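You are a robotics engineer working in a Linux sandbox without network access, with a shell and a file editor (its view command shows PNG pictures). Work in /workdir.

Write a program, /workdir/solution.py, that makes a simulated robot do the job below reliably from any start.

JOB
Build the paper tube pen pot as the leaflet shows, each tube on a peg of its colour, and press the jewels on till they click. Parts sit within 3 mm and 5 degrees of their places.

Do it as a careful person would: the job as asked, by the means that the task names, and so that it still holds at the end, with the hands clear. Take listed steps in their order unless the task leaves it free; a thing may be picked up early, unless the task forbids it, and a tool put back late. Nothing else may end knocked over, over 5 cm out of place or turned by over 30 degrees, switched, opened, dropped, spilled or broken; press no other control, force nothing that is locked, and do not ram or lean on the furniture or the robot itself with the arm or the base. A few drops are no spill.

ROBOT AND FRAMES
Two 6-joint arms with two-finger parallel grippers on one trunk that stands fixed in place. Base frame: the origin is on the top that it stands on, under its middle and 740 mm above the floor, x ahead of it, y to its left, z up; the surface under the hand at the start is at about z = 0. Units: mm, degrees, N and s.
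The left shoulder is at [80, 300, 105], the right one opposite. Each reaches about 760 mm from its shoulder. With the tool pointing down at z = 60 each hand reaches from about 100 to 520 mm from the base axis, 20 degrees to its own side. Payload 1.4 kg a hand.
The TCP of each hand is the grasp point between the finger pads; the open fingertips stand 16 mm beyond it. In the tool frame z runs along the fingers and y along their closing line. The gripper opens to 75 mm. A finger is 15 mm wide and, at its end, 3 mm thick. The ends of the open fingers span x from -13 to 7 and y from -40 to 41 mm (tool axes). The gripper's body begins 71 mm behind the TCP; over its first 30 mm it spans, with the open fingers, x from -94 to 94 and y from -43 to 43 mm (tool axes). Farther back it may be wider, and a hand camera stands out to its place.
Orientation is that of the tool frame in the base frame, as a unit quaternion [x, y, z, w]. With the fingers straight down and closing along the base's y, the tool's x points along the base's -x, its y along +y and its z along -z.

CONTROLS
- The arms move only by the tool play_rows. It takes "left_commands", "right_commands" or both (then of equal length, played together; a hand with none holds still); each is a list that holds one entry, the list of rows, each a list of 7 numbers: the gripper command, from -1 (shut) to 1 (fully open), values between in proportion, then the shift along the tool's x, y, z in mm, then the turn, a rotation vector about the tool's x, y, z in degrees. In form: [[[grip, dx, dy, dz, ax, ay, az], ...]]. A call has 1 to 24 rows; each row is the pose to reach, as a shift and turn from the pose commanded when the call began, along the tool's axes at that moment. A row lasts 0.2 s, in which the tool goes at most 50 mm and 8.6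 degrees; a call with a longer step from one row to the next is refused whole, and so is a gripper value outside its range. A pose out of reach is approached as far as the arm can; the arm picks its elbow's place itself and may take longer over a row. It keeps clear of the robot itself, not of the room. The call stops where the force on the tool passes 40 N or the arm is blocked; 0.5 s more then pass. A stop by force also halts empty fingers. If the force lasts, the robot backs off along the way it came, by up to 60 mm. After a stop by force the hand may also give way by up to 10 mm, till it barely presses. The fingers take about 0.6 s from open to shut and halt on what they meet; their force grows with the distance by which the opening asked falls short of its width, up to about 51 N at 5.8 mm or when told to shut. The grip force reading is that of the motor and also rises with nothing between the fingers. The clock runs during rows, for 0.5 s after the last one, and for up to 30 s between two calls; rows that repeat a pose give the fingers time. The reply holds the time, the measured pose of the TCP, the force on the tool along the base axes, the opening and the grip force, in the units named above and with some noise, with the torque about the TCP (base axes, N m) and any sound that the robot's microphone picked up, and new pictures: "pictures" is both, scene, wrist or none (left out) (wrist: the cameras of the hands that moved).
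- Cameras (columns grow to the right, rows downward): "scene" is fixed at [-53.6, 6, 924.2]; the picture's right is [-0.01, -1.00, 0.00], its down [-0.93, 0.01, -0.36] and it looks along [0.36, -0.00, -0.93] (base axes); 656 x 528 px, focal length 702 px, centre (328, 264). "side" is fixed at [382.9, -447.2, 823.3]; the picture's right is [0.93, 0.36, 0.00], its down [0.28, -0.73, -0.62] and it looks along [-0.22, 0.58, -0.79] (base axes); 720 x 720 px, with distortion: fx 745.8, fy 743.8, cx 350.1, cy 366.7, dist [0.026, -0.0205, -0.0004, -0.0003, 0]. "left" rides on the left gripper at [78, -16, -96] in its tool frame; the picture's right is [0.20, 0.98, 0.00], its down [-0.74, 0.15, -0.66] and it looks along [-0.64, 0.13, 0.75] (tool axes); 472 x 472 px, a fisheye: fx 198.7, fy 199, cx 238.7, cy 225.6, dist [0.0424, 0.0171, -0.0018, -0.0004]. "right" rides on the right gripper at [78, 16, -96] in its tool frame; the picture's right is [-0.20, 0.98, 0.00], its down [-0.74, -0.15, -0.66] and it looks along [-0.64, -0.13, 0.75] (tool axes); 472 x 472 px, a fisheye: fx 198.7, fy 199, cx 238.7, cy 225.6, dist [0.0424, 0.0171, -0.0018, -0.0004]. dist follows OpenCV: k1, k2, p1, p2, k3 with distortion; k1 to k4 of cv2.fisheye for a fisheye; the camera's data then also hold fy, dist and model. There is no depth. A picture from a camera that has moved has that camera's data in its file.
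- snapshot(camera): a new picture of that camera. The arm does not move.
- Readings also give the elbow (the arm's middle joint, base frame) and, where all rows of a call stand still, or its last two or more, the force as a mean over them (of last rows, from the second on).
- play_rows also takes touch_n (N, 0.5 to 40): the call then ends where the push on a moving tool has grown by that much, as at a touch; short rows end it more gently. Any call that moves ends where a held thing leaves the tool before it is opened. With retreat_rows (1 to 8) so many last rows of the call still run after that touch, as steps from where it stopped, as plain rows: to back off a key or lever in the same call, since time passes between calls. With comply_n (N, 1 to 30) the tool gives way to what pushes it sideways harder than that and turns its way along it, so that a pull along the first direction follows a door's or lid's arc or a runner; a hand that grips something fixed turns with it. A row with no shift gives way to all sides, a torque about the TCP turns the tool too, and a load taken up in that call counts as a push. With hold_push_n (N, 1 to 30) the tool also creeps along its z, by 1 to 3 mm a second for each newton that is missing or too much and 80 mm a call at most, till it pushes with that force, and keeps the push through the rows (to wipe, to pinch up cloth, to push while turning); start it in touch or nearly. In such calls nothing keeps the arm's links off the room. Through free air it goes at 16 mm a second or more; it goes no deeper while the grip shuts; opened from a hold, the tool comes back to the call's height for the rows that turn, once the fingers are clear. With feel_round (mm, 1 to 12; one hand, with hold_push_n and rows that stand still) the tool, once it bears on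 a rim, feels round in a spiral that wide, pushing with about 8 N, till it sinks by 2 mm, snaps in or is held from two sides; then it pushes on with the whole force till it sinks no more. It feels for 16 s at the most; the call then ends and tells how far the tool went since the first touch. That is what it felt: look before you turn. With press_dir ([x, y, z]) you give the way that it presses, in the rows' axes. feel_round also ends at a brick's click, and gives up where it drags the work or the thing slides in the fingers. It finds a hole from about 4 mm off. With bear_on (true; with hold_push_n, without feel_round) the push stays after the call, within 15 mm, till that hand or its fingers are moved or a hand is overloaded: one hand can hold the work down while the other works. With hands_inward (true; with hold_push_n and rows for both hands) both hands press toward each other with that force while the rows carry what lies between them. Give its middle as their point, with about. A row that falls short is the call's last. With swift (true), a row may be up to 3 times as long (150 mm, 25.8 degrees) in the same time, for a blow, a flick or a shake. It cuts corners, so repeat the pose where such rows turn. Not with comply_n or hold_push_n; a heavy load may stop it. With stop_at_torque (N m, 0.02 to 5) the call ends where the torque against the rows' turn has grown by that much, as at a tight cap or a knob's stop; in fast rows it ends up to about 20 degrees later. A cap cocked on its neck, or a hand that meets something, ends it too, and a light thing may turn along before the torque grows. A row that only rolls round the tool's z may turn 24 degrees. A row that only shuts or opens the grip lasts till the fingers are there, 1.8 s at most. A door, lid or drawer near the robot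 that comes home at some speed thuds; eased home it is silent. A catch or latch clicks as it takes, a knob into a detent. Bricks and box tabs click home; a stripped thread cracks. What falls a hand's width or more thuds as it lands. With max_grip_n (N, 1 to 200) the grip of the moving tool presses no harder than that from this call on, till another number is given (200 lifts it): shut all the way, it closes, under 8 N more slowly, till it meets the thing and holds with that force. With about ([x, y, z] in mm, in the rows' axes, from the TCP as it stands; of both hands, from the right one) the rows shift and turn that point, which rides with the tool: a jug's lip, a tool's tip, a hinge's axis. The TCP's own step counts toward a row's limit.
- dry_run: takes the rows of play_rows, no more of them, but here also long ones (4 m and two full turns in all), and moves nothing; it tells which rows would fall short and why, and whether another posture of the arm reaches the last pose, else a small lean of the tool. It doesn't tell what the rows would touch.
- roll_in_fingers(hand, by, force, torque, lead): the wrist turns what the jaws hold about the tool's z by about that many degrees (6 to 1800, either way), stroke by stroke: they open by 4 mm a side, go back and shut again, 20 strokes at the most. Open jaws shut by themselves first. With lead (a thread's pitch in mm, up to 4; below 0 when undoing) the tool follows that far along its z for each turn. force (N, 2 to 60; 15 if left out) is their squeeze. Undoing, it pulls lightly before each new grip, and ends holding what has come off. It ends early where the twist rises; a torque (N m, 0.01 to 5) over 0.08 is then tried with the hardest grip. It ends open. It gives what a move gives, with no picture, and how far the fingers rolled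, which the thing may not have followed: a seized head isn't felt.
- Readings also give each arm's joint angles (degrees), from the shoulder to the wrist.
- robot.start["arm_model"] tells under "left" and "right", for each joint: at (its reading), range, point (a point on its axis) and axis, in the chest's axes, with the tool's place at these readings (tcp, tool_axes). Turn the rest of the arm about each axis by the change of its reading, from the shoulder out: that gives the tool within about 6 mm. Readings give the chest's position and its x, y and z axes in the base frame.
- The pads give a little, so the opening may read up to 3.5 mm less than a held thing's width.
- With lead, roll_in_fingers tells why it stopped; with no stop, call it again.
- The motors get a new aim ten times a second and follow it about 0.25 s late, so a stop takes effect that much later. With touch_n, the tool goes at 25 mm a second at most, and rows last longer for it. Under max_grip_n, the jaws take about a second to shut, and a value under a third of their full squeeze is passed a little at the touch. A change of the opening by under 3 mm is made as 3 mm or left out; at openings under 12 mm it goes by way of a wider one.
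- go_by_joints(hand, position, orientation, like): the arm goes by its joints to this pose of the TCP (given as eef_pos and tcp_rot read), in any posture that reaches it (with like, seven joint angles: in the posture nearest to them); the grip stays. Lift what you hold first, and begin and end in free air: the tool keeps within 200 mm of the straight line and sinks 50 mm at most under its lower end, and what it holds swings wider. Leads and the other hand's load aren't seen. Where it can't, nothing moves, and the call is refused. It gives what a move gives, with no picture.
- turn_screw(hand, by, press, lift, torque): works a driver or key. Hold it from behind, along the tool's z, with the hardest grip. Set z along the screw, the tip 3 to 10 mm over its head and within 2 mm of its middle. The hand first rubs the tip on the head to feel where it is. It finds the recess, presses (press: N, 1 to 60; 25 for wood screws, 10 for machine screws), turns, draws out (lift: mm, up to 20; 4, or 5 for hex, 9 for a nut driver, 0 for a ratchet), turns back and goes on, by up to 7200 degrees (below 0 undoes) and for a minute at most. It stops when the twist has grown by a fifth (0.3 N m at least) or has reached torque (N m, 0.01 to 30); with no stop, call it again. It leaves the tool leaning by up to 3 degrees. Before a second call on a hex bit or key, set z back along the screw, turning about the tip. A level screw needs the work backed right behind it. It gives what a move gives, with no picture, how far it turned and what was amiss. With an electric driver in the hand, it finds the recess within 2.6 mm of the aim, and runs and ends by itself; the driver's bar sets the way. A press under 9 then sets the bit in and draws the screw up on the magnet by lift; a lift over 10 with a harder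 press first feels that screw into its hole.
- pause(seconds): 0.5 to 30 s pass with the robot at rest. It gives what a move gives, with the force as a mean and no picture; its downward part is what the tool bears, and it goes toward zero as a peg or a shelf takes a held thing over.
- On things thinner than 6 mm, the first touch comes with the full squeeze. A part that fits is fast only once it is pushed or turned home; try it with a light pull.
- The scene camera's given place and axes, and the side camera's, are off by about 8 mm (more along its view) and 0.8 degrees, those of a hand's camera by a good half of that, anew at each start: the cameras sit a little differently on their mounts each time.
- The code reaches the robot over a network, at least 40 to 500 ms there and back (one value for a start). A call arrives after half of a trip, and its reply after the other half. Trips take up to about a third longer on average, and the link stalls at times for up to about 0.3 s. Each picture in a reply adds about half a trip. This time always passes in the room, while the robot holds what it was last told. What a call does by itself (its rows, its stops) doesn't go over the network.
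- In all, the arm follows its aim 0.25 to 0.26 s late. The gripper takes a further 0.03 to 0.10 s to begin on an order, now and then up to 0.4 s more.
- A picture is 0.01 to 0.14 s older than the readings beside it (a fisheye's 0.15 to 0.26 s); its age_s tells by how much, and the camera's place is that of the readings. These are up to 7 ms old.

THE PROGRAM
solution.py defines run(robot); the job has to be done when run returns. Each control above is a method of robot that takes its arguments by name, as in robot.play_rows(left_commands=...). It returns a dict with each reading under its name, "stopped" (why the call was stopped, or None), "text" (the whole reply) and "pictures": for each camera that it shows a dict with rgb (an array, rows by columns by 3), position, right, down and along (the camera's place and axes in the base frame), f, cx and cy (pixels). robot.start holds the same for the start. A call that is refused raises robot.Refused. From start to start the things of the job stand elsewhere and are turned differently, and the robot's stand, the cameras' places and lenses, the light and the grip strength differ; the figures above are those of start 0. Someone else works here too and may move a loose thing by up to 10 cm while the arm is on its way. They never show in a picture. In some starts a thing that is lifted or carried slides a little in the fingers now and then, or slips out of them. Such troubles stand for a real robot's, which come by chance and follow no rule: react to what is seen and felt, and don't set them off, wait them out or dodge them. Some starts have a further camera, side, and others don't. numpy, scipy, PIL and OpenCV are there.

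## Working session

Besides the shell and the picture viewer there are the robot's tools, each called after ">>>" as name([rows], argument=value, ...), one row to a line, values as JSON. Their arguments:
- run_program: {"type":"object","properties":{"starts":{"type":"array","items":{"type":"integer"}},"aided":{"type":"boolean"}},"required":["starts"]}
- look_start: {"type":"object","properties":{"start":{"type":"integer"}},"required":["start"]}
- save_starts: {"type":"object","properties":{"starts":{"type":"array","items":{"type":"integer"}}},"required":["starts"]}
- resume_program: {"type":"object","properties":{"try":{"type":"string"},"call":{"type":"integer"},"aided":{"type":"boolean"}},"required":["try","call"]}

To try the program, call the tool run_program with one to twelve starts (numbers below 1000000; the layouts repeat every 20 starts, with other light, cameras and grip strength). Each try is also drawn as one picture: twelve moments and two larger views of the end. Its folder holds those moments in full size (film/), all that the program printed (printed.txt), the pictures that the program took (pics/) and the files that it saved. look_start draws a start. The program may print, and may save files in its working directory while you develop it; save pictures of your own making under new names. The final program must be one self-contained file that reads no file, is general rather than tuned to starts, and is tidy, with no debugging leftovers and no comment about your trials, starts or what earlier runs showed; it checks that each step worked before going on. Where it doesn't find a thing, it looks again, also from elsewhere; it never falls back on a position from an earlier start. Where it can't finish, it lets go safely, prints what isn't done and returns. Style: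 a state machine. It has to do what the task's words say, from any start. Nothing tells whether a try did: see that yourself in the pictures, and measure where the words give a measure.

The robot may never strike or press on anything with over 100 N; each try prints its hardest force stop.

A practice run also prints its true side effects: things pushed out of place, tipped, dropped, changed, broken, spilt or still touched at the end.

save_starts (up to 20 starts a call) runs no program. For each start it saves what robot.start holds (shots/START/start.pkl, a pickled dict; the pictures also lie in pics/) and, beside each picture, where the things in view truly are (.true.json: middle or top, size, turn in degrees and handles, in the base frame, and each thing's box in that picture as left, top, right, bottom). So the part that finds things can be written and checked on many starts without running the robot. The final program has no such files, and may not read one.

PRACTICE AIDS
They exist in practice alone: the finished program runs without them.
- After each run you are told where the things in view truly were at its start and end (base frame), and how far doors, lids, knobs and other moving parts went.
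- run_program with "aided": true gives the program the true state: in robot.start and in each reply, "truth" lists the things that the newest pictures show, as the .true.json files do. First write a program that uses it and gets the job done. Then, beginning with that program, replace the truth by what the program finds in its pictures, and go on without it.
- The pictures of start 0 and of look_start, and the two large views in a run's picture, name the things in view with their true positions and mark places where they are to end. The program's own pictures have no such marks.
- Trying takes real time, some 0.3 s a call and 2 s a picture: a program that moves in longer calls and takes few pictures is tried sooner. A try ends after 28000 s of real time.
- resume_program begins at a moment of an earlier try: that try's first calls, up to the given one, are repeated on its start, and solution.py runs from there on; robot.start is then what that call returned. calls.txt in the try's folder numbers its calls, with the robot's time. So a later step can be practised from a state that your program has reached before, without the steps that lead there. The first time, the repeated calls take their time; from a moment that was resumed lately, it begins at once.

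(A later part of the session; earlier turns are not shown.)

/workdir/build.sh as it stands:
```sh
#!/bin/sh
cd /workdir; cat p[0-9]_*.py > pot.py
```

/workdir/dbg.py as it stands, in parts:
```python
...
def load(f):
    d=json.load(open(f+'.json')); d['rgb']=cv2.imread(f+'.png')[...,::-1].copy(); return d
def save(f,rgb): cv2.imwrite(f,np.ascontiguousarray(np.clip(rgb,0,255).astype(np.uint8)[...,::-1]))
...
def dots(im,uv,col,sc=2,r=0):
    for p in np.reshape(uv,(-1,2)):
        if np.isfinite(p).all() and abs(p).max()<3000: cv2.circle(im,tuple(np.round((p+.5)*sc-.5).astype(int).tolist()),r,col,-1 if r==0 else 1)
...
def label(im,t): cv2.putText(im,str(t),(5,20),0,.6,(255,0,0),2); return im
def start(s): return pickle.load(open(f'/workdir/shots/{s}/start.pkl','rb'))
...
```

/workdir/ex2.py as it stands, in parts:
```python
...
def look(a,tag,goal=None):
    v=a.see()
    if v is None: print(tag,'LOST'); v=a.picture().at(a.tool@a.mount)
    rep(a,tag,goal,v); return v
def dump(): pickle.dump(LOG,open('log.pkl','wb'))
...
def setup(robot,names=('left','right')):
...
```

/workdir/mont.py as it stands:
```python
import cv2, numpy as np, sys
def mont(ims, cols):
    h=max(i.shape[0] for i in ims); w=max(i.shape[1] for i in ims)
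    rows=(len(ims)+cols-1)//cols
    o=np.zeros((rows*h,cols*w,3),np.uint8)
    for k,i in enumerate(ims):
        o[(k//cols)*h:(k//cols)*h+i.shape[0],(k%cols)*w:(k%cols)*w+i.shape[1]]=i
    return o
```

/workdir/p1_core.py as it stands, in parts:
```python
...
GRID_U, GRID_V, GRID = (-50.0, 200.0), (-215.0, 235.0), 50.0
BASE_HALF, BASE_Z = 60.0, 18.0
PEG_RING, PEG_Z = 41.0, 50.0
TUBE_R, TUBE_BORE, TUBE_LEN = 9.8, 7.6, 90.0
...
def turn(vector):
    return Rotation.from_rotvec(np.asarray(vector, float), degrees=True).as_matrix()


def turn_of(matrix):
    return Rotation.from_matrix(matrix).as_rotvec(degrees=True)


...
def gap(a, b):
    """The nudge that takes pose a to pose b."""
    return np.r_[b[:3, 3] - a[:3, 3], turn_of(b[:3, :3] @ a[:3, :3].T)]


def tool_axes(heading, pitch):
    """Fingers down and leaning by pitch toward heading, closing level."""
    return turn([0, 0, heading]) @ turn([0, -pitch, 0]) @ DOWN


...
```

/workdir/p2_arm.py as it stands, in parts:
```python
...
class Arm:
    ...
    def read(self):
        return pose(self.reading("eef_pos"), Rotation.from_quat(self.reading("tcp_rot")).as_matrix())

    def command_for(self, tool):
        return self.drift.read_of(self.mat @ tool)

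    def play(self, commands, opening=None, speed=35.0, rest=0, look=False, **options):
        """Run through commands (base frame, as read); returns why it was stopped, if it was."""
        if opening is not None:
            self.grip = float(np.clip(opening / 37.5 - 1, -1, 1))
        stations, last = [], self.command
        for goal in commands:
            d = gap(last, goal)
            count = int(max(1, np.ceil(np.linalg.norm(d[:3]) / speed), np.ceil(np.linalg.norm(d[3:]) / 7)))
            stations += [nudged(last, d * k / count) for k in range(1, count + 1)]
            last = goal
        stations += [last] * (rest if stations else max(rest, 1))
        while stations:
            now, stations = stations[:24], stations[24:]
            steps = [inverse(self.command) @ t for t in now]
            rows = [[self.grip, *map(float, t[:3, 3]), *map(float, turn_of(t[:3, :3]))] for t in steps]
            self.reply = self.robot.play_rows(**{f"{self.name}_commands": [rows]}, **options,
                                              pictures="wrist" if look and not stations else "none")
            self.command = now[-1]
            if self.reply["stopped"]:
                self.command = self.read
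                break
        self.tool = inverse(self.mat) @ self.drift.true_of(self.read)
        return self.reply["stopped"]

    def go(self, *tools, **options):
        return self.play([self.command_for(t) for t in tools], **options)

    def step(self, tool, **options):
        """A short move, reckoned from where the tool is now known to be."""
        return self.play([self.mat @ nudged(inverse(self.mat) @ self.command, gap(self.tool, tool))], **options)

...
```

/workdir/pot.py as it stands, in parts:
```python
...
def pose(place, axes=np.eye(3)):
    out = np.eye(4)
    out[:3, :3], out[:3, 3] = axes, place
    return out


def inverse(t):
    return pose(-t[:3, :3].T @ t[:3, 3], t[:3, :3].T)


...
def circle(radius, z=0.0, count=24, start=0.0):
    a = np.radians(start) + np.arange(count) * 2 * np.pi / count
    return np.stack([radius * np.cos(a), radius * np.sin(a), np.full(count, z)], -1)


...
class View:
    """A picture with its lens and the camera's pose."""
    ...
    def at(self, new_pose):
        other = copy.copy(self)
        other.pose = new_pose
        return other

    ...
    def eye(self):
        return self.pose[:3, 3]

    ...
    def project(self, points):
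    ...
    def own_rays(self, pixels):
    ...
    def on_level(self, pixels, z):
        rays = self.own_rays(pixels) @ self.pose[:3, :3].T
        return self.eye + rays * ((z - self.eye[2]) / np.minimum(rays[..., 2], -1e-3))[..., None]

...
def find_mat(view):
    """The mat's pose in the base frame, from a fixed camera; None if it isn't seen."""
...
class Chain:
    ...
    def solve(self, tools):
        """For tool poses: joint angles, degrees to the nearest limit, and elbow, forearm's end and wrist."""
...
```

View /workdir/start0/pics/000_scene.png

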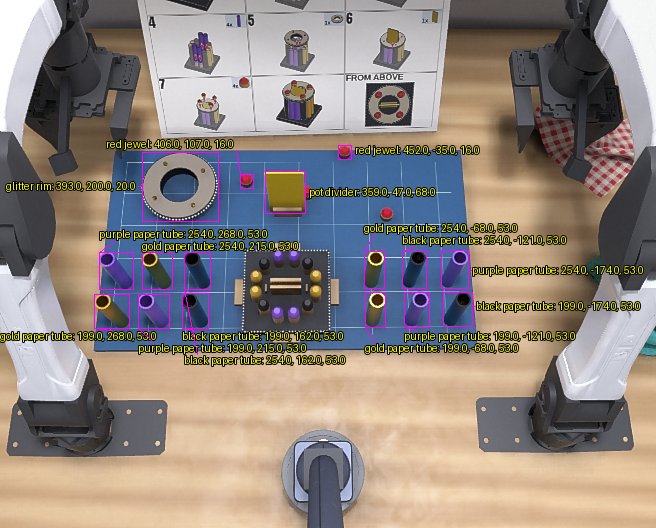

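View /workdir/runs/007_start0/film.png

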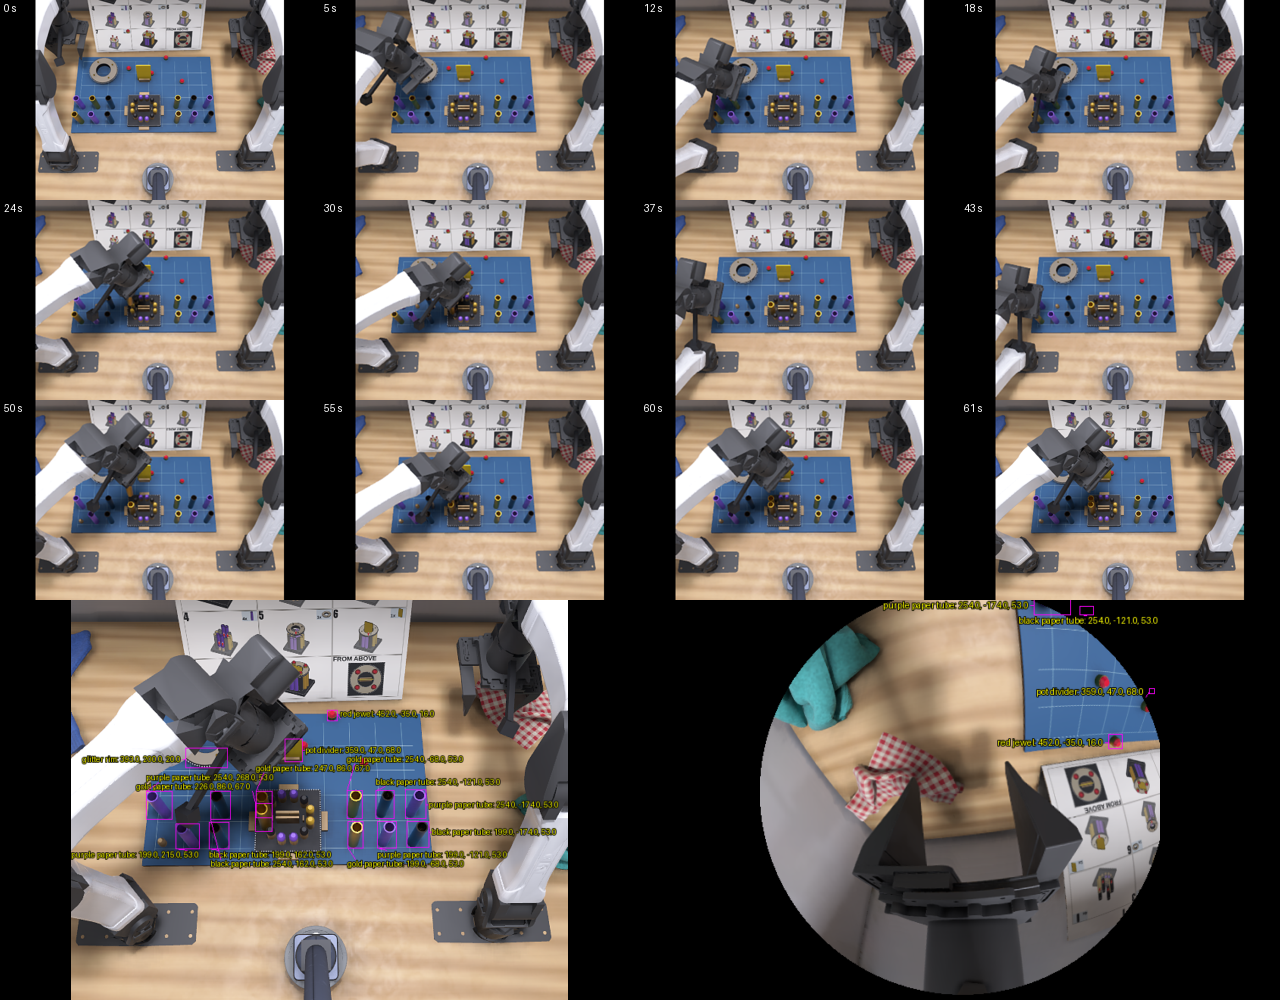

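```bash
cd /workdir && cat > t5.py <<'E'
from pot import *; from dbg import *
L=pickle.load(open('runs/007_start0/log.pkl','rb'))
ims=[label(big(v,1.4),t) for t,v,_,_ in L]
save('v/a.png',mont([ims[i] for i in (0,3,5,6,8,11)],3))
E
python3 t5.py
```

```text
(no output)
```

View /workdir/v/a.png

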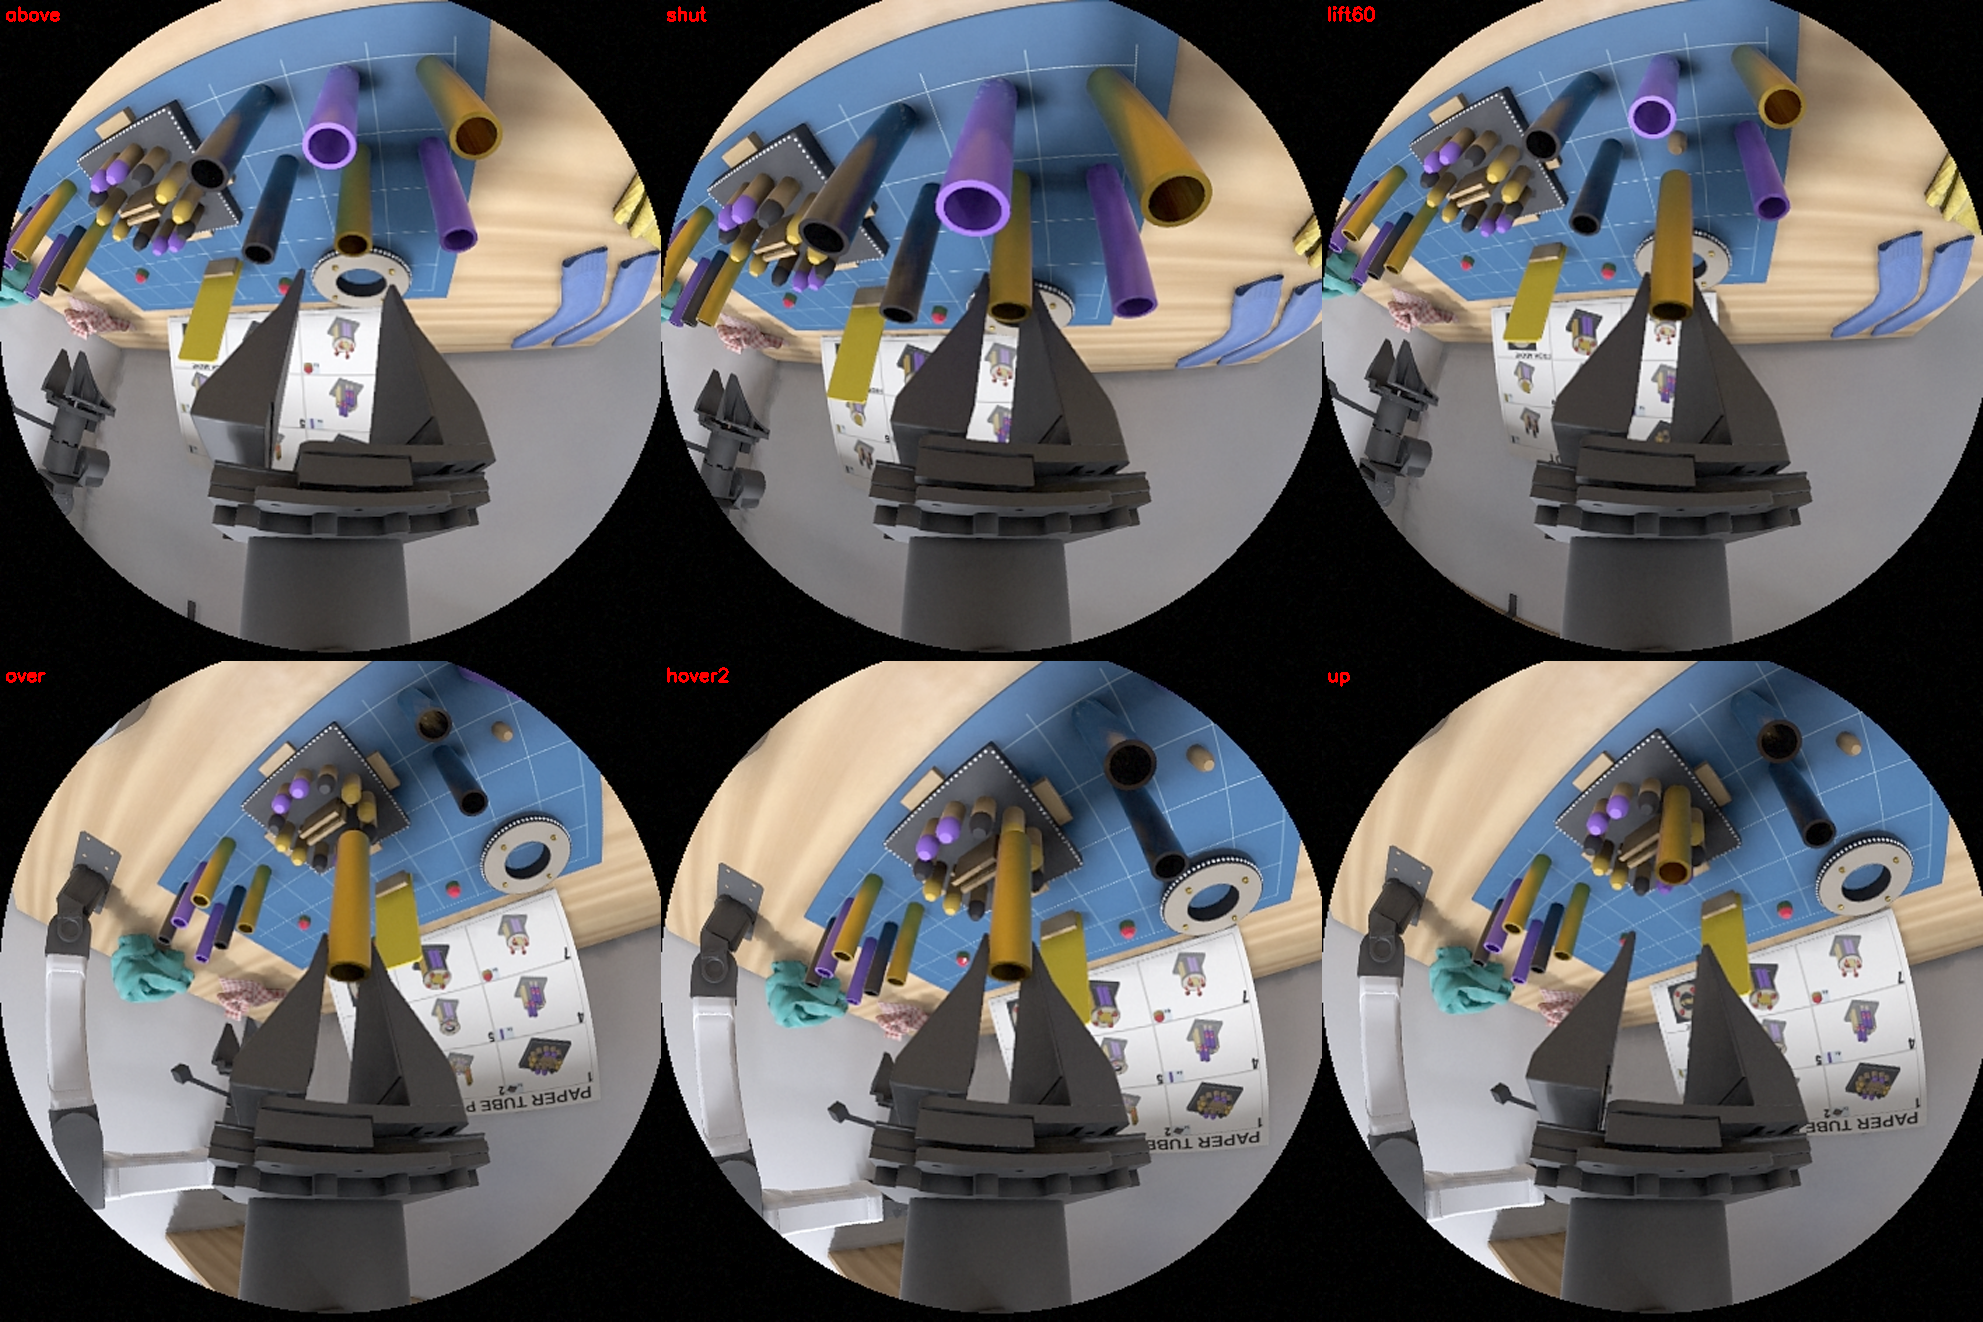

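```bash
cd /workdir && cat > t5.py <<'E'
from pot import *; from dbg import *
L=pickle.load(open('runs/007_start0/log.pkl','rb'))
out=[]
for i in (0,7,10,19):
    t,v,_,_=L[i]
    sc=6
    im=big(v,sc)
    for z,col in ((22,(0,255,0)),):
        sq=np.array([[60,60],[60,-60],[-60,-60],[-60,60],[60,60]],float)
        P=np.vstack([np.linspace(a,b,30) for a,b in zip(sq[:-1],sq[1:])])
        dots(im,v.project(np.c_[P,np.full(len(P),z)]),col,sc,1)
    for c in circle(41,0,12,15):
        dots(im,v.project(c+circle(3.5,52,12)),(255,0,0),sc,1)
    c=(v.project([0,0,30])*sc).astype(int)
    x0=max(0,c[0]-480);y0=max(0,c[1]-480)
    out.append(label(im[y0:y0+900,x0:x0+960].copy(),t))
save('v/a.png',mont(out,2))
E
python3 t5.py
```

```text
(no output)
```

View /workdir/v/a.png

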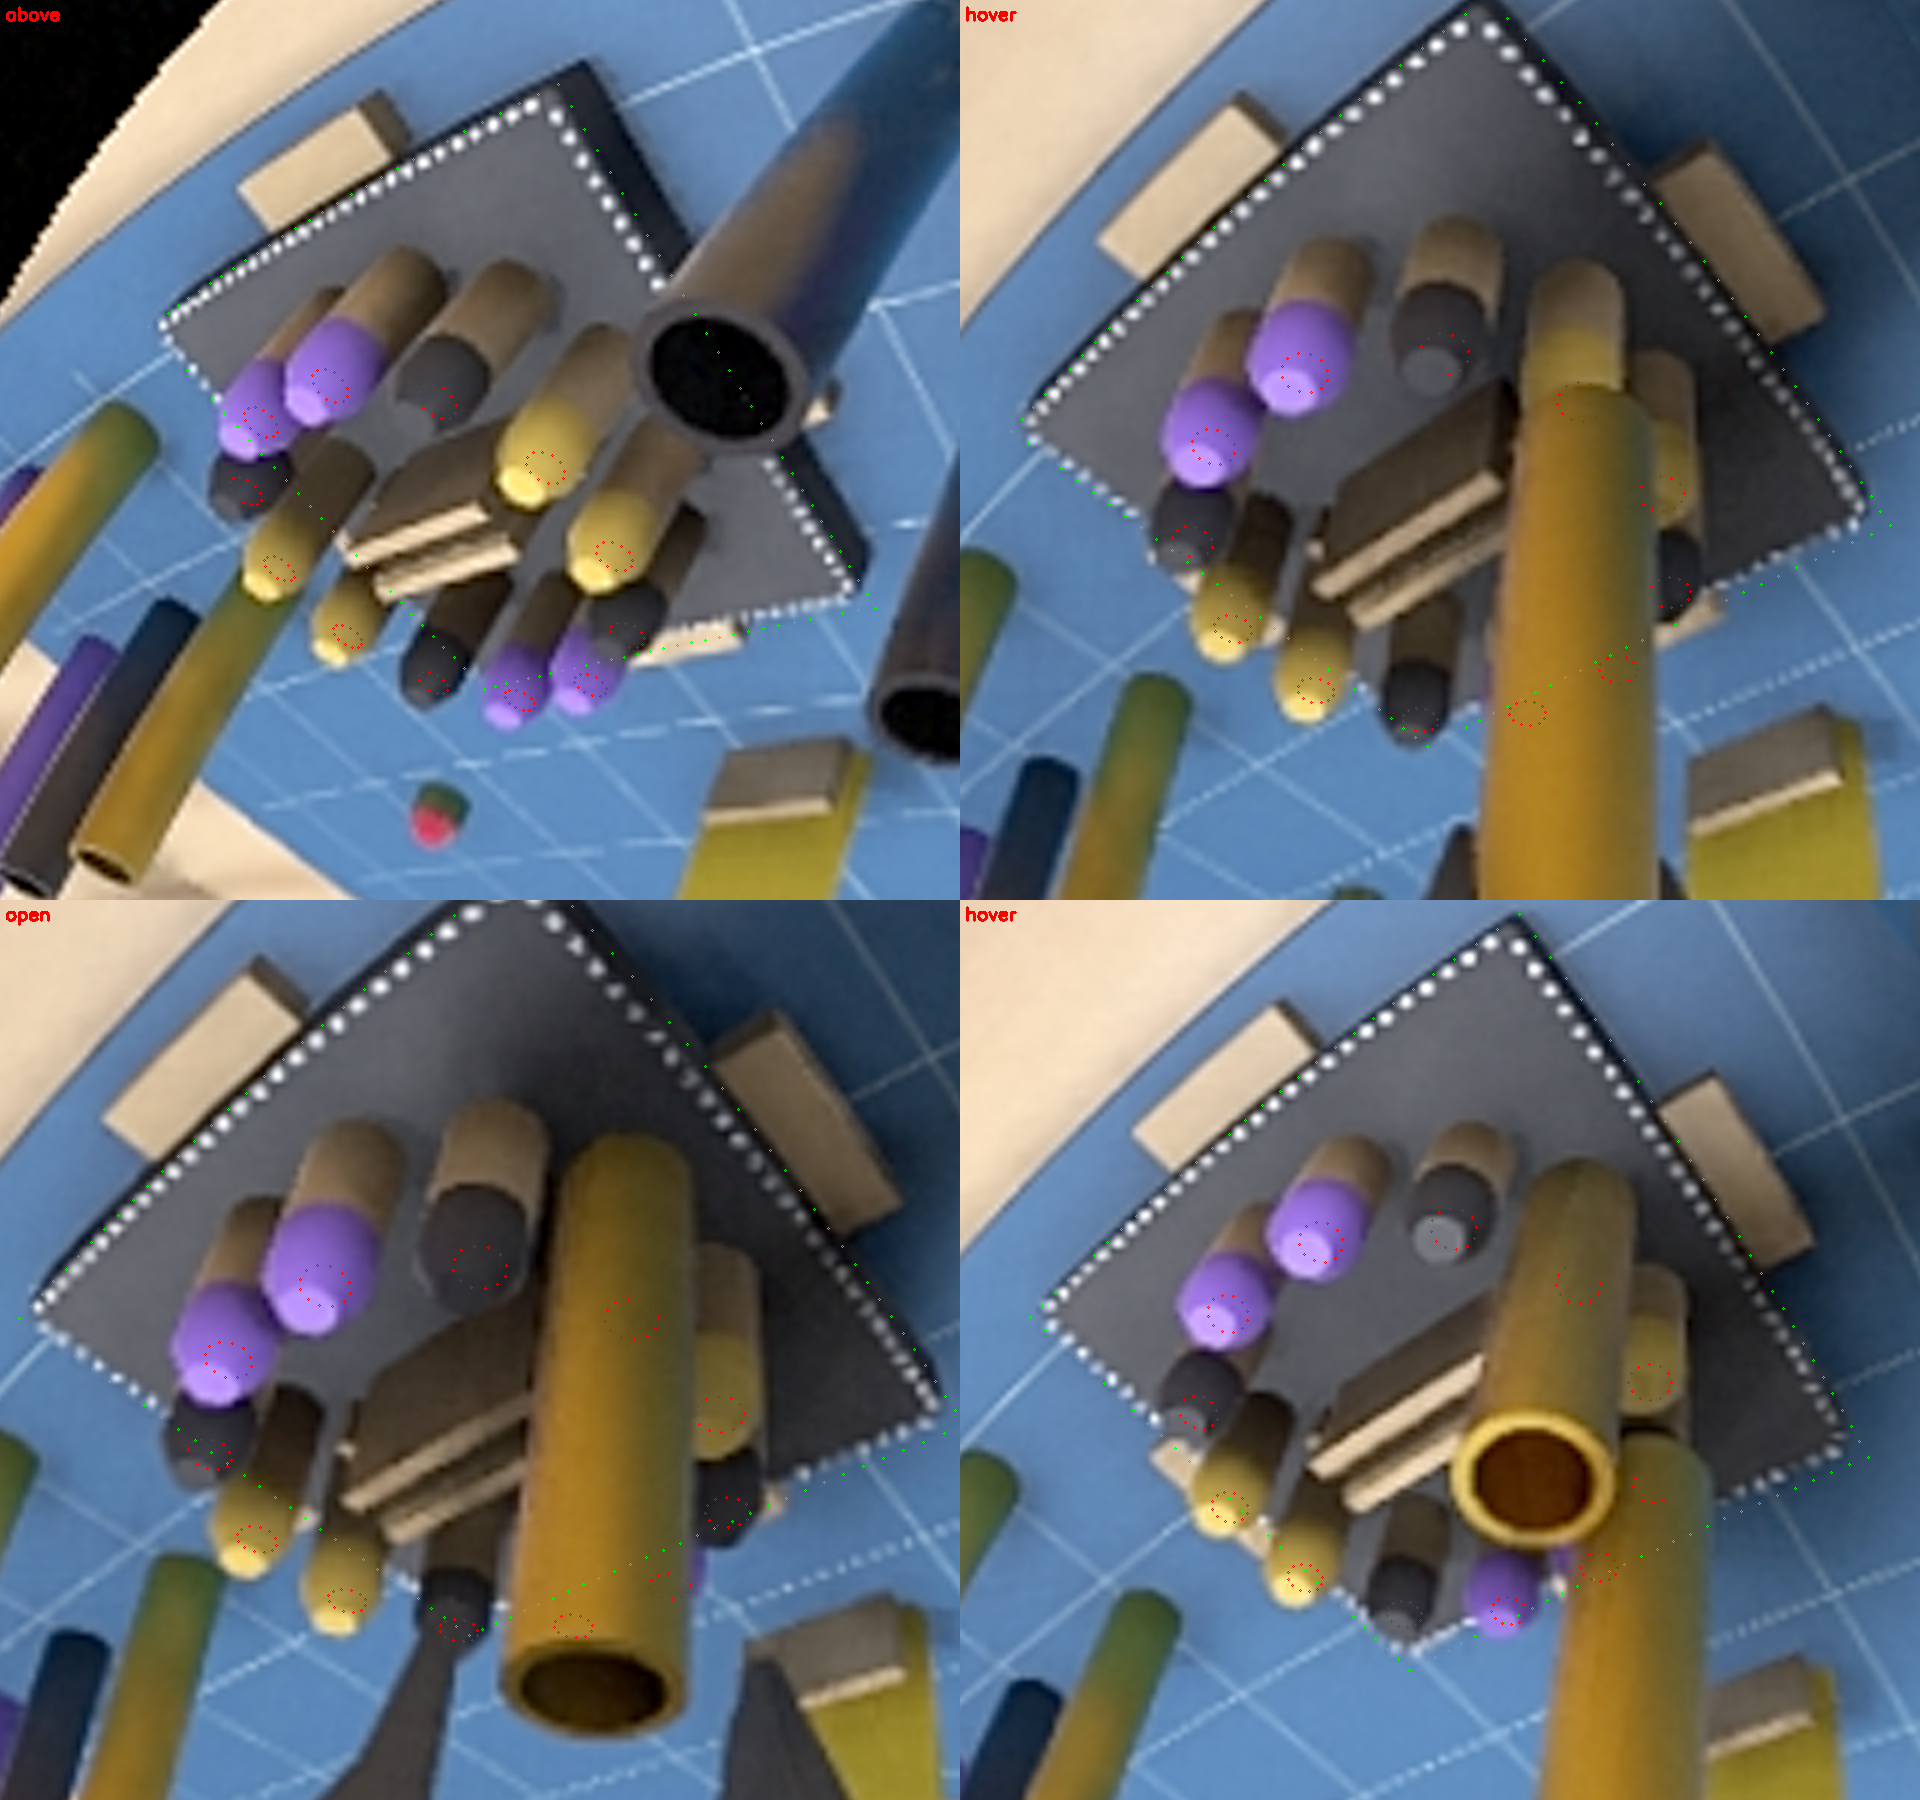

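```bash
cd /workdir && cat >> dbg.py <<'E'
def tri(obs):
    A=np.zeros((3,3));b=np.zeros(3);R=[]
    for v,p in obs:
        d=v.own_rays(np.array(p,float))@v.pose[:3,:3].T; P=np.eye(3)-np.outer(d,d); A+=P; b+=P@v.eye; R.append((P,v.eye))
    x=np.linalg.solve(A,b); return x,[round(float(np.linalg.norm(P@(x-e))),1) for P,e in R]
E
cat > t5.py <<'E'
from pot import *; from dbg import *
L=pickle.load(open('runs/007_start0/log.pkl','rb'))
V=[l[1] for l in L]
f=lambda x,y,ox,oy:((x-ox+.5)/1.4-.5,(y-oy+.5)/1.4-.5)
# leaflet corners
print('low left',tri([(V[6],f(556,893,0,661)),(V[8],f(1228,926,661,661)),(V[11],f(1884,910,1322,661))]))
print('top left',tri([(V[6],f(601,1101,0,661)),(V[8],f(1254,1142,661,661)),(V[11],f(1923,1123,1322,661))]))
g=lambda i,x,y,ox,oy:((x-ox+max(0,int(V[i].project([0,0,30])[0]*6)-480)+.5)/6-.5,(y-oy+max(0,int(V[i].project([0,0,30])[1]*6)-480)+.5)/6-.5)
print('peg165',tri([(V[0],g(0,309,404,0,0)),(V[7],g(7,1293,391,960,0)),(V[10],g(10,313,1312,0,900)),(V[19],g(19,1313,1253,960,900))]))
print('peg195',tri([(V[0],g(0,240,441,0,0)),(V[7],g(7,1203,464,960,0)),(V[10],g(10,215,1384,0,900)),(V[19],g(19,1218,1326,960,900))]))
print('peg255',tri([(V[0],g(0,267,585,0,0)),(V[7],g(7,1221,644,960,0)),(V[10],g(10,243,1562,0,900)),(V[19],g(19,1219,1520,960,900))]))
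print('peg285',tri([(V[0],g(0,333,651,0,0)),(V[7],g(7,1307,706,960,0)),(V[10],g(10,336,1621,0,900)),(V[19],g(19,1296,1592,960,900))]))
print('pearl',tri([(V[0],g(0,166,325,0,0)),(V[7],g(7,1032,428,960,0)),(V[10],g(10,38,1310,0,900)),(V[19],g(19,1048,1312,960,900))]))
print('pearl',tri([(V[0],g(0,850,595,0,0)),(V[7],g(7,1858,516,960,0)),(V[10],g(10,935,1410,0,900)),(V[19],g(19,1842,1445,960,900))]))
print('rail',tri([(V[0],g(0,348,558,0,0)),(V[7],g(7,1316,592,960,0)),(V[10],g(10,346,1503,0,900)),(V[19],g(19,1315,1470,960,900))]))
print('rail',tri([(V[0],g(0,380,594,0,0)),(V[7],g(7,1355,622,960,0)),(V[10],g(10,388,1535,0,900)),(V[19],g(19,1350,1503,960,900))]))
import pprint; st=start(0); print(st.keys()); print(st['arm_model']['left'])
E
python3 t5.py; cat > t6.py <<'E'
from pot import *; from dbg import *
ims=[label(cv2.resize(start(s)['pictures']['scene']['rgb'],None,fx=.6,fy=.6,interpolation=cv2.INTER_AREA),s) for s in range(20)]
save('v/a.png',mont(ims,5))
E
python3 t6.py
```

```text
low left (array([300.64, 194.36, -32.15]), [7.3, 4.5, 3.0])
top left (array([386.19, 184.16, 264.08]), [10.3, 12.6, 3.5])
peg165 (array([-40.3 ,  10.99,  58.14]), [0.2, 0.3, 0.2, 0.4])
peg195 (array([-40.42,  -9.88,  58.28]), [0.1, 0.2, 0.1, 0.3])
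peg255 (array([-11.05, -40.67,  56.23]), [0.6, 0.4, 0.6, 0.3])
peg285 (array([  9.82, -40.11,  56.71]), [0.1, 0.3, 0.3, 0.3])
pearl (array([-57.71, -57.61,  20.13]), [0.0, 0.7, 0.4, 0.3])
pearl (array([55.18, 56.23, 21.52]), [0.5, 0.6, 0.7, 0.3])
rail (array([ -6.34, -21.51,  50.5 ]), [0.2, 0.3, 0.1, 0.2])
rail (array([  2.89, -20.56,  51.49]), [0.7, 0.3, 0.2, 0.4])
dict_keys(['stopped', 'text', 'time_s', 'left_eef_pos', 'left_tcp_rot', 'left_contact_force', 'left_ft_torque', 'left_opening', 'left_grip_force', 'left_joint angles', 'left_elbow', 'right_eef_pos', 'right_tcp_rot', 'right_contact_force', 'right_ft_torque', 'right_opening', 'right_grip_force', 'right_joint angles', 'right_elbow', 'chest position', 'chest axes', 'pictures', 'arm_model'])
{'at': [0.24, 24.71, 0.0, 74.56, 80.5, 89.88, 0.38], 'range': [[-148.0, 173.0], [-88.0, 118.0], [0.0, 0.0], [2.0, 175.0], [-88.0, 88.0], [2.0, 178.0], [-118.0, 118.0]], 'point': [[60.0, 300.0, -40.9], [80.0, 299.9, 0.0], [80.0, 299.9, 0.0], [190.4, 299.4, 239.9], [441.8, 298.4, 259.6], [481.6, 298.3, 185.8], [442.3, 298.3, 150.3]], 'axis': [[0.0, 0.0, -1.0], [0.0041, 1.0, 0.0], [0.0, 0.0, 0.0], [0.0041, 1.0, 0.0], [0.0041, 1.0, 0.0], [1.0, -0.0041, 0.004], [-0.004, 0.0021, 1.0]], 'slides': [False, False, False, False, False, False, False], 'tcp': [398.8, 298.0, 19.1], 'tool_axes': [[-1.0, -0.0025, -0.004], [-0.0025, 1.0, -0.0021], [0.004, -0.0021, -1.0]]}
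```

View /workdir/v/a.png

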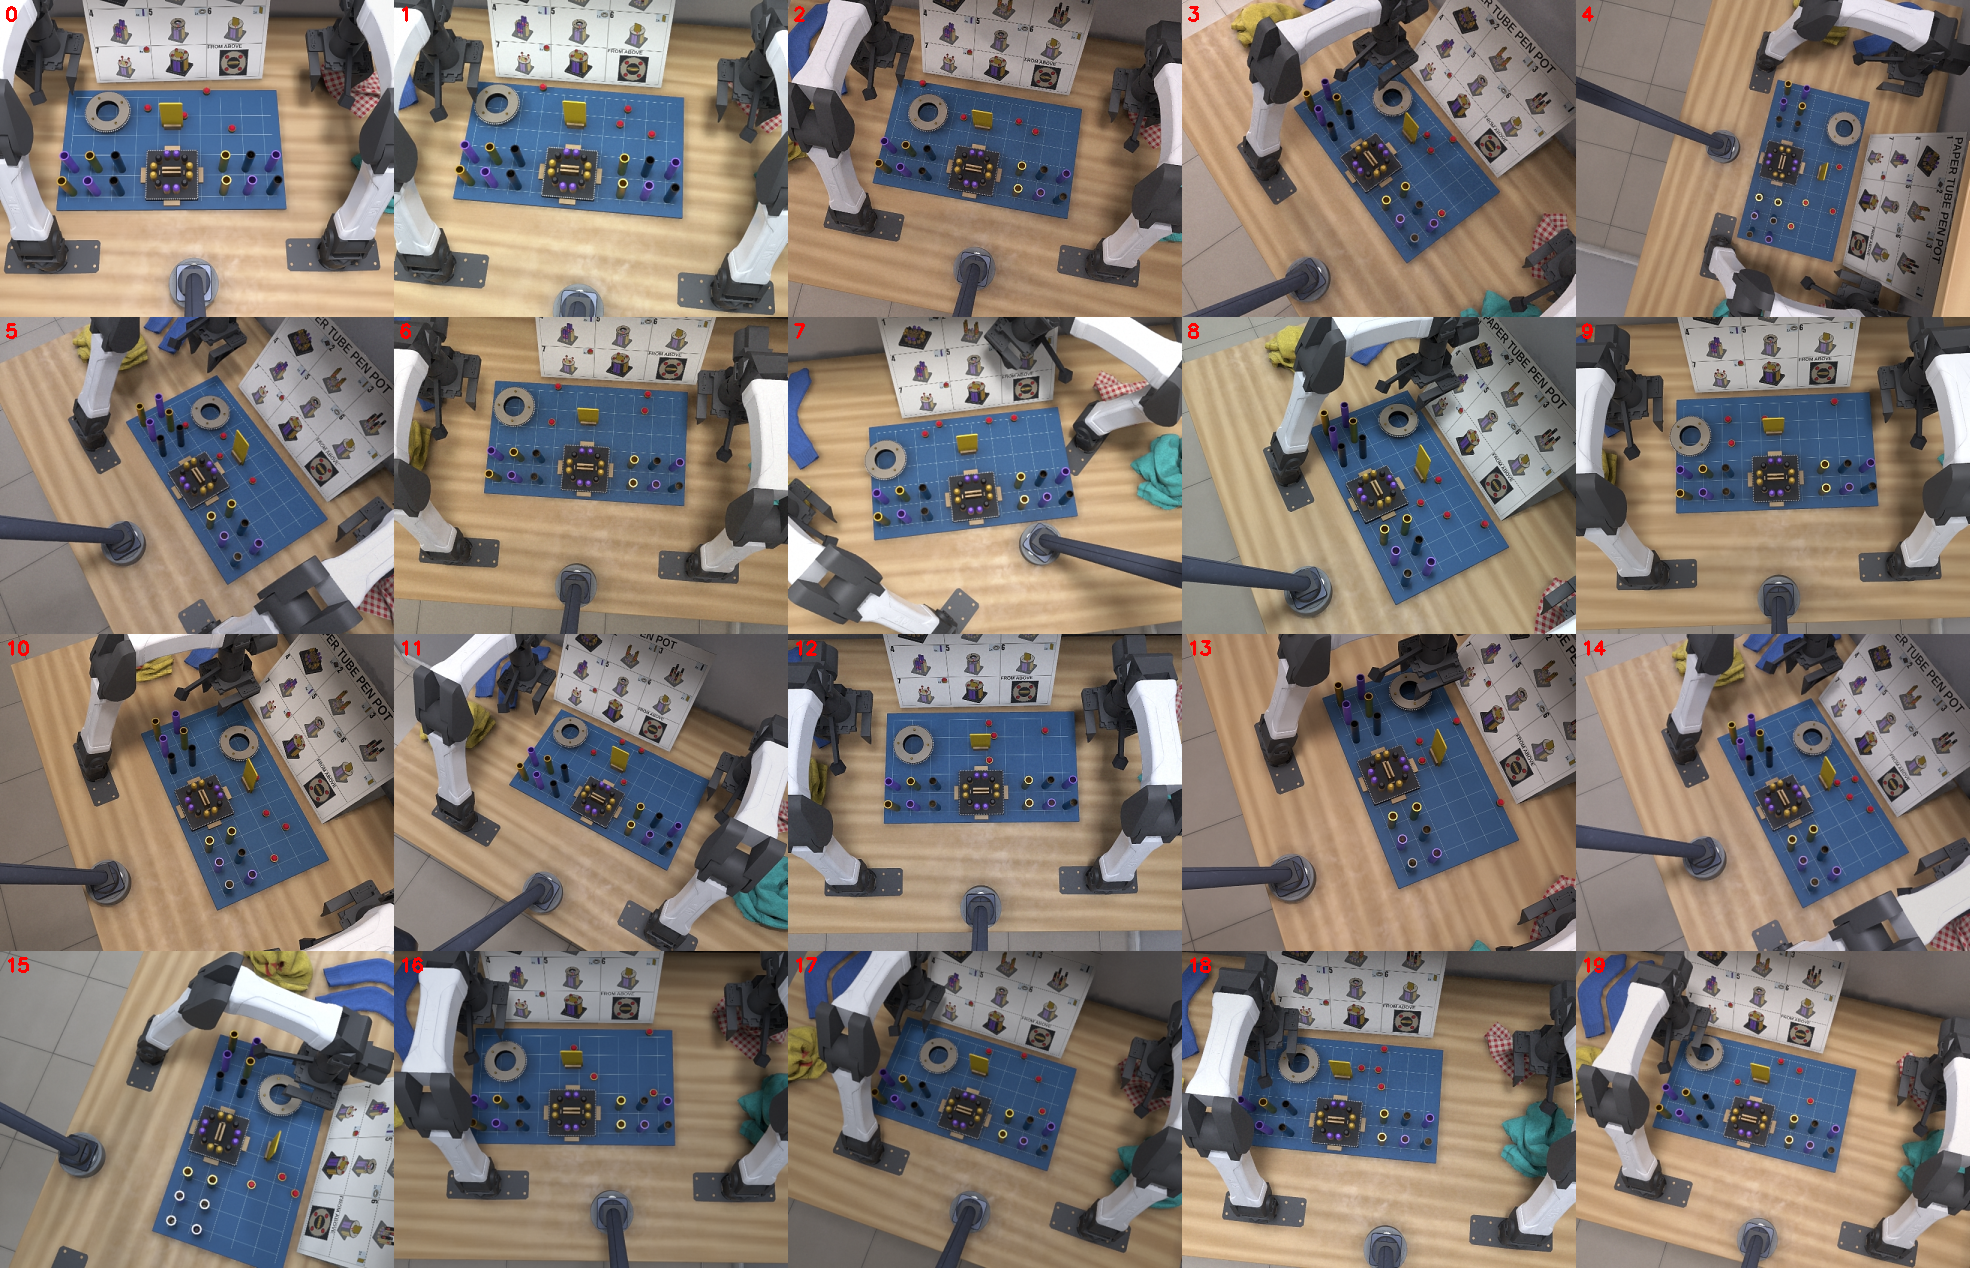

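```bash
cd /workdir && cat > t5.py <<'E'
from pot import *; from dbg import *
L=pickle.load(open('runs/007_start0/log.pkl','rb'))
V=[l[1] for l in L]
f=lambda x,y,ox,oy:np.array([(x-ox+.5)/1.4-.5,(y-oy+.5)/1.4-.5])
for v,lo,hi in ((V[6],f(556,893,0,661),f(601,1101,0,661)),(V[8],f(1228,926,661,661),f(1254,1142,661,661)),(V[11],f(1884,910,1322,661),f(1923,1123,1322,661))):
    a=v.on_level(lo,0); d=v.own_rays(hi)@v.pose[:3,:3].T
    print(a, v.eye+d*(a[1]-v.eye[1])/d[1])
st=start(0); sv=View(st['pictures']['side']); mat=find_mat(View(st['pictures']['scene'])); m2=find_mat(sv); print(mat[:3,3],m2[:3,3])
sv=sv.at(inverse(m2)@sv.pose)
im=big(sv,1.5)
for sl,col in ((60,(255,0,0)),(70,(0,255,0)),(75,(0,0,255))):
  for vv in (185,-145):
    s=np.arange(0,300,10)[:,None]
    dots(im,sv.project([238,vv,0]+s*[np.cos(np.radians(sl)),0,np.sin(np.radians(sl))]),col,1.5,1)
save('v/a.png',im)
E
python3 t5.py
```

```text
[260.45 191.4    0.  ] [376.68 191.4  269.29]
[246.96 178.18   0.  ] [430.14 178.18 265.42]
[249.54 180.38   0.  ] [346.46 180.38 259.63]
[243.65  48.32   0.  ] [250.06  50.82   0.  ]
```

View /workdir/v/a.png

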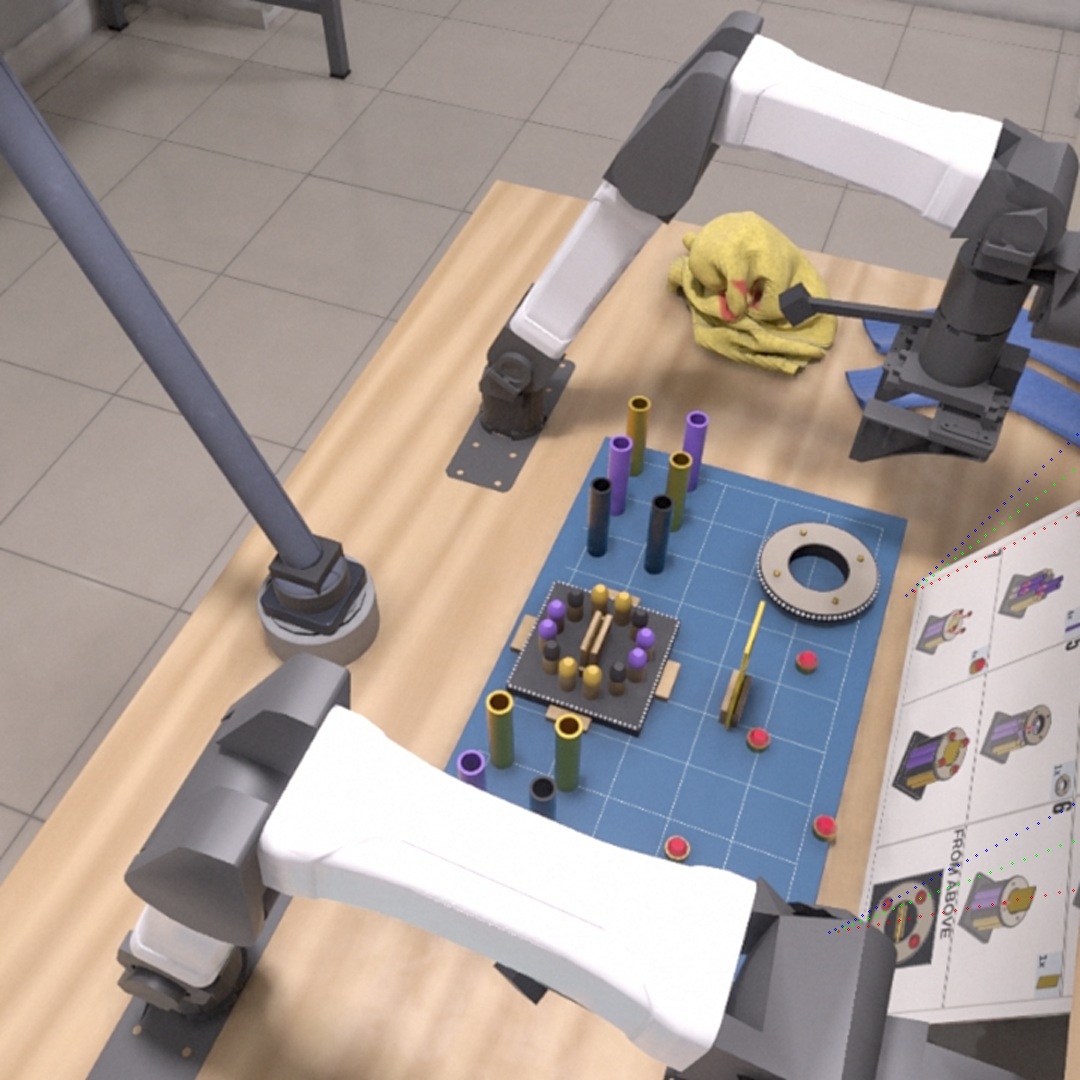

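```bash
cd /workdir && python3 - <<'E'
s=open('p2_arm.py').read()
s=s.replace('''            if self.reply["stopped"]:
                self.command = self.read
                break
''','''            if self.reply["stopped"] or np.linalg.norm(gap(self.command, self.read)[:3]) > 4:
                self.command = self.read
                break
''')
open('p2_arm.py','w').write(s)
s=open('p1_core.py').read()
s=s.replace("BASE_HALF, BASE_Z = 60.0, 18.0","BASE_HALF, BASE_Z = 60.0, 22.0").replace("PEG_RING, PEG_Z = 41.0, 50.0","PEG_RING, PEG_Z = 41.0, 58.0")
open('p1_core.py','w').write(s)
E
./build.sh; cat > solution.py <<'E'
import sys,os
sys.path.insert(0,'/workdir')
from ex2 import *
def run(robot):
    A=setup(robot); a,b=A['left'],A['right']
    def to(a,p,h,pi,tag,**k):
        t=pose(p,tool_axes(h,pi)); a.go(t,rest=1,look=True,**k); return look(a,tag,t)
    def both(tag):
        b.reply=robot.snapshot(camera='right'); look(b,tag); 
        a.reply=robot.snapshot(camera='left'); look(a,tag+'L')
    # hand seen from the other hand
    to(a,[60,70,170],0,15,'L0')
    to(b,[20,-110,190],60,30,'R0')
    to(b,[10,-40,170],90,55,'R1'); 
    to(a,[60,120,170],-90,5,'L1'); both('R2')
    to(a,[100,130,170],-20,15,'L2')
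    to(b,[60,-160,190],50,30,'R3')
    # base
    to(a,[45,-20,145],-40,15,'B0')
    to(a,[0,-45,145],-90,10,'B1')
    to(a,[55,10,150],0,10,'B2')
    # rim
    h=-17; c=np.array([154,153,0.]); y=turn([0,0,h])[:,1]
    g=c+39.5*y
    to(a,g+[0,0,160],h,12,'rim0',opening=45)
    to(a,g+[0,0,70],h,10,'rim1')
    to(a,g+[0,0,45],h,10,'rim2')
    a.step(pose(g+[0,0,29],tool_axes(h,10)),speed=10,rest=1,look=True); look(a,'rim3')
    a.play([],opening=0,rest=3,max_grip_n=25,look=True); look(a,'rimshut')
    to(a,g+[0,0,160],h,12,'rim4',speed=20)
    to(a,[100,110,215],-75,45,'rim5')
    to(b,[-20,-40,160],100,55,'R4')
    to(a,[100,110,200],-75,12,'rim6'); both('R5')
    to(b,[60,-160,190],50,30,'R3')
    to(a,g+[0,0,160],h,12,'rim7')
    to(a,g+[0,0,40],h,10,'rim8',speed=20)
    a.step(pose(g+[0,0,29],tool_axes(h,10)),speed=10,rest=1); a.play([],opening=45,rest=3)
    to(a,g+[0,0,150],h,12,'rim9',speed=20)
    # jewel
    j=np.array([167,60,0.]); h=-5
    to(a,j+[0,0,150],h,12,'j0',opening=34)
    to(a,j+[0,0,60],h,12,'j1')
    a.step(pose(j+[0,0,28],tool_axes(h,12)),speed=10,rest=1,look=True); look(a,'j2')
    a.play([],opening=0,rest=3,max_grip_n=25,look=True); look(a,'jshut')
    to(a,j+[0,0,160],h,12,'j3',speed=20)
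    to(b,[-40,-20,160],120,55,'R6')
    to(a,[60,-40,200],-80,60,'j4'); both('R7')
    dump()
    to(b,[60,-160,190],50,30,'R3')
    to(a,[0,200,190],-10,15,'x')
    for p in ([-60,230,60],[-120,250,150]):
        t=inverse(a.command)@a.command_for(pose(p,tool_axes(-10,22)))
        r=robot.dry_run(left_commands=[[[0,*map(float,t[:3,3]*k/4),*map(float,turn_of(t[:3,:3])*k/4)] for k in (1,2,3,4)]])
        print({k:v for k,v in r.items() if not k.startswith(('left','right','chest'))})
E
```

```text
(no output)
```

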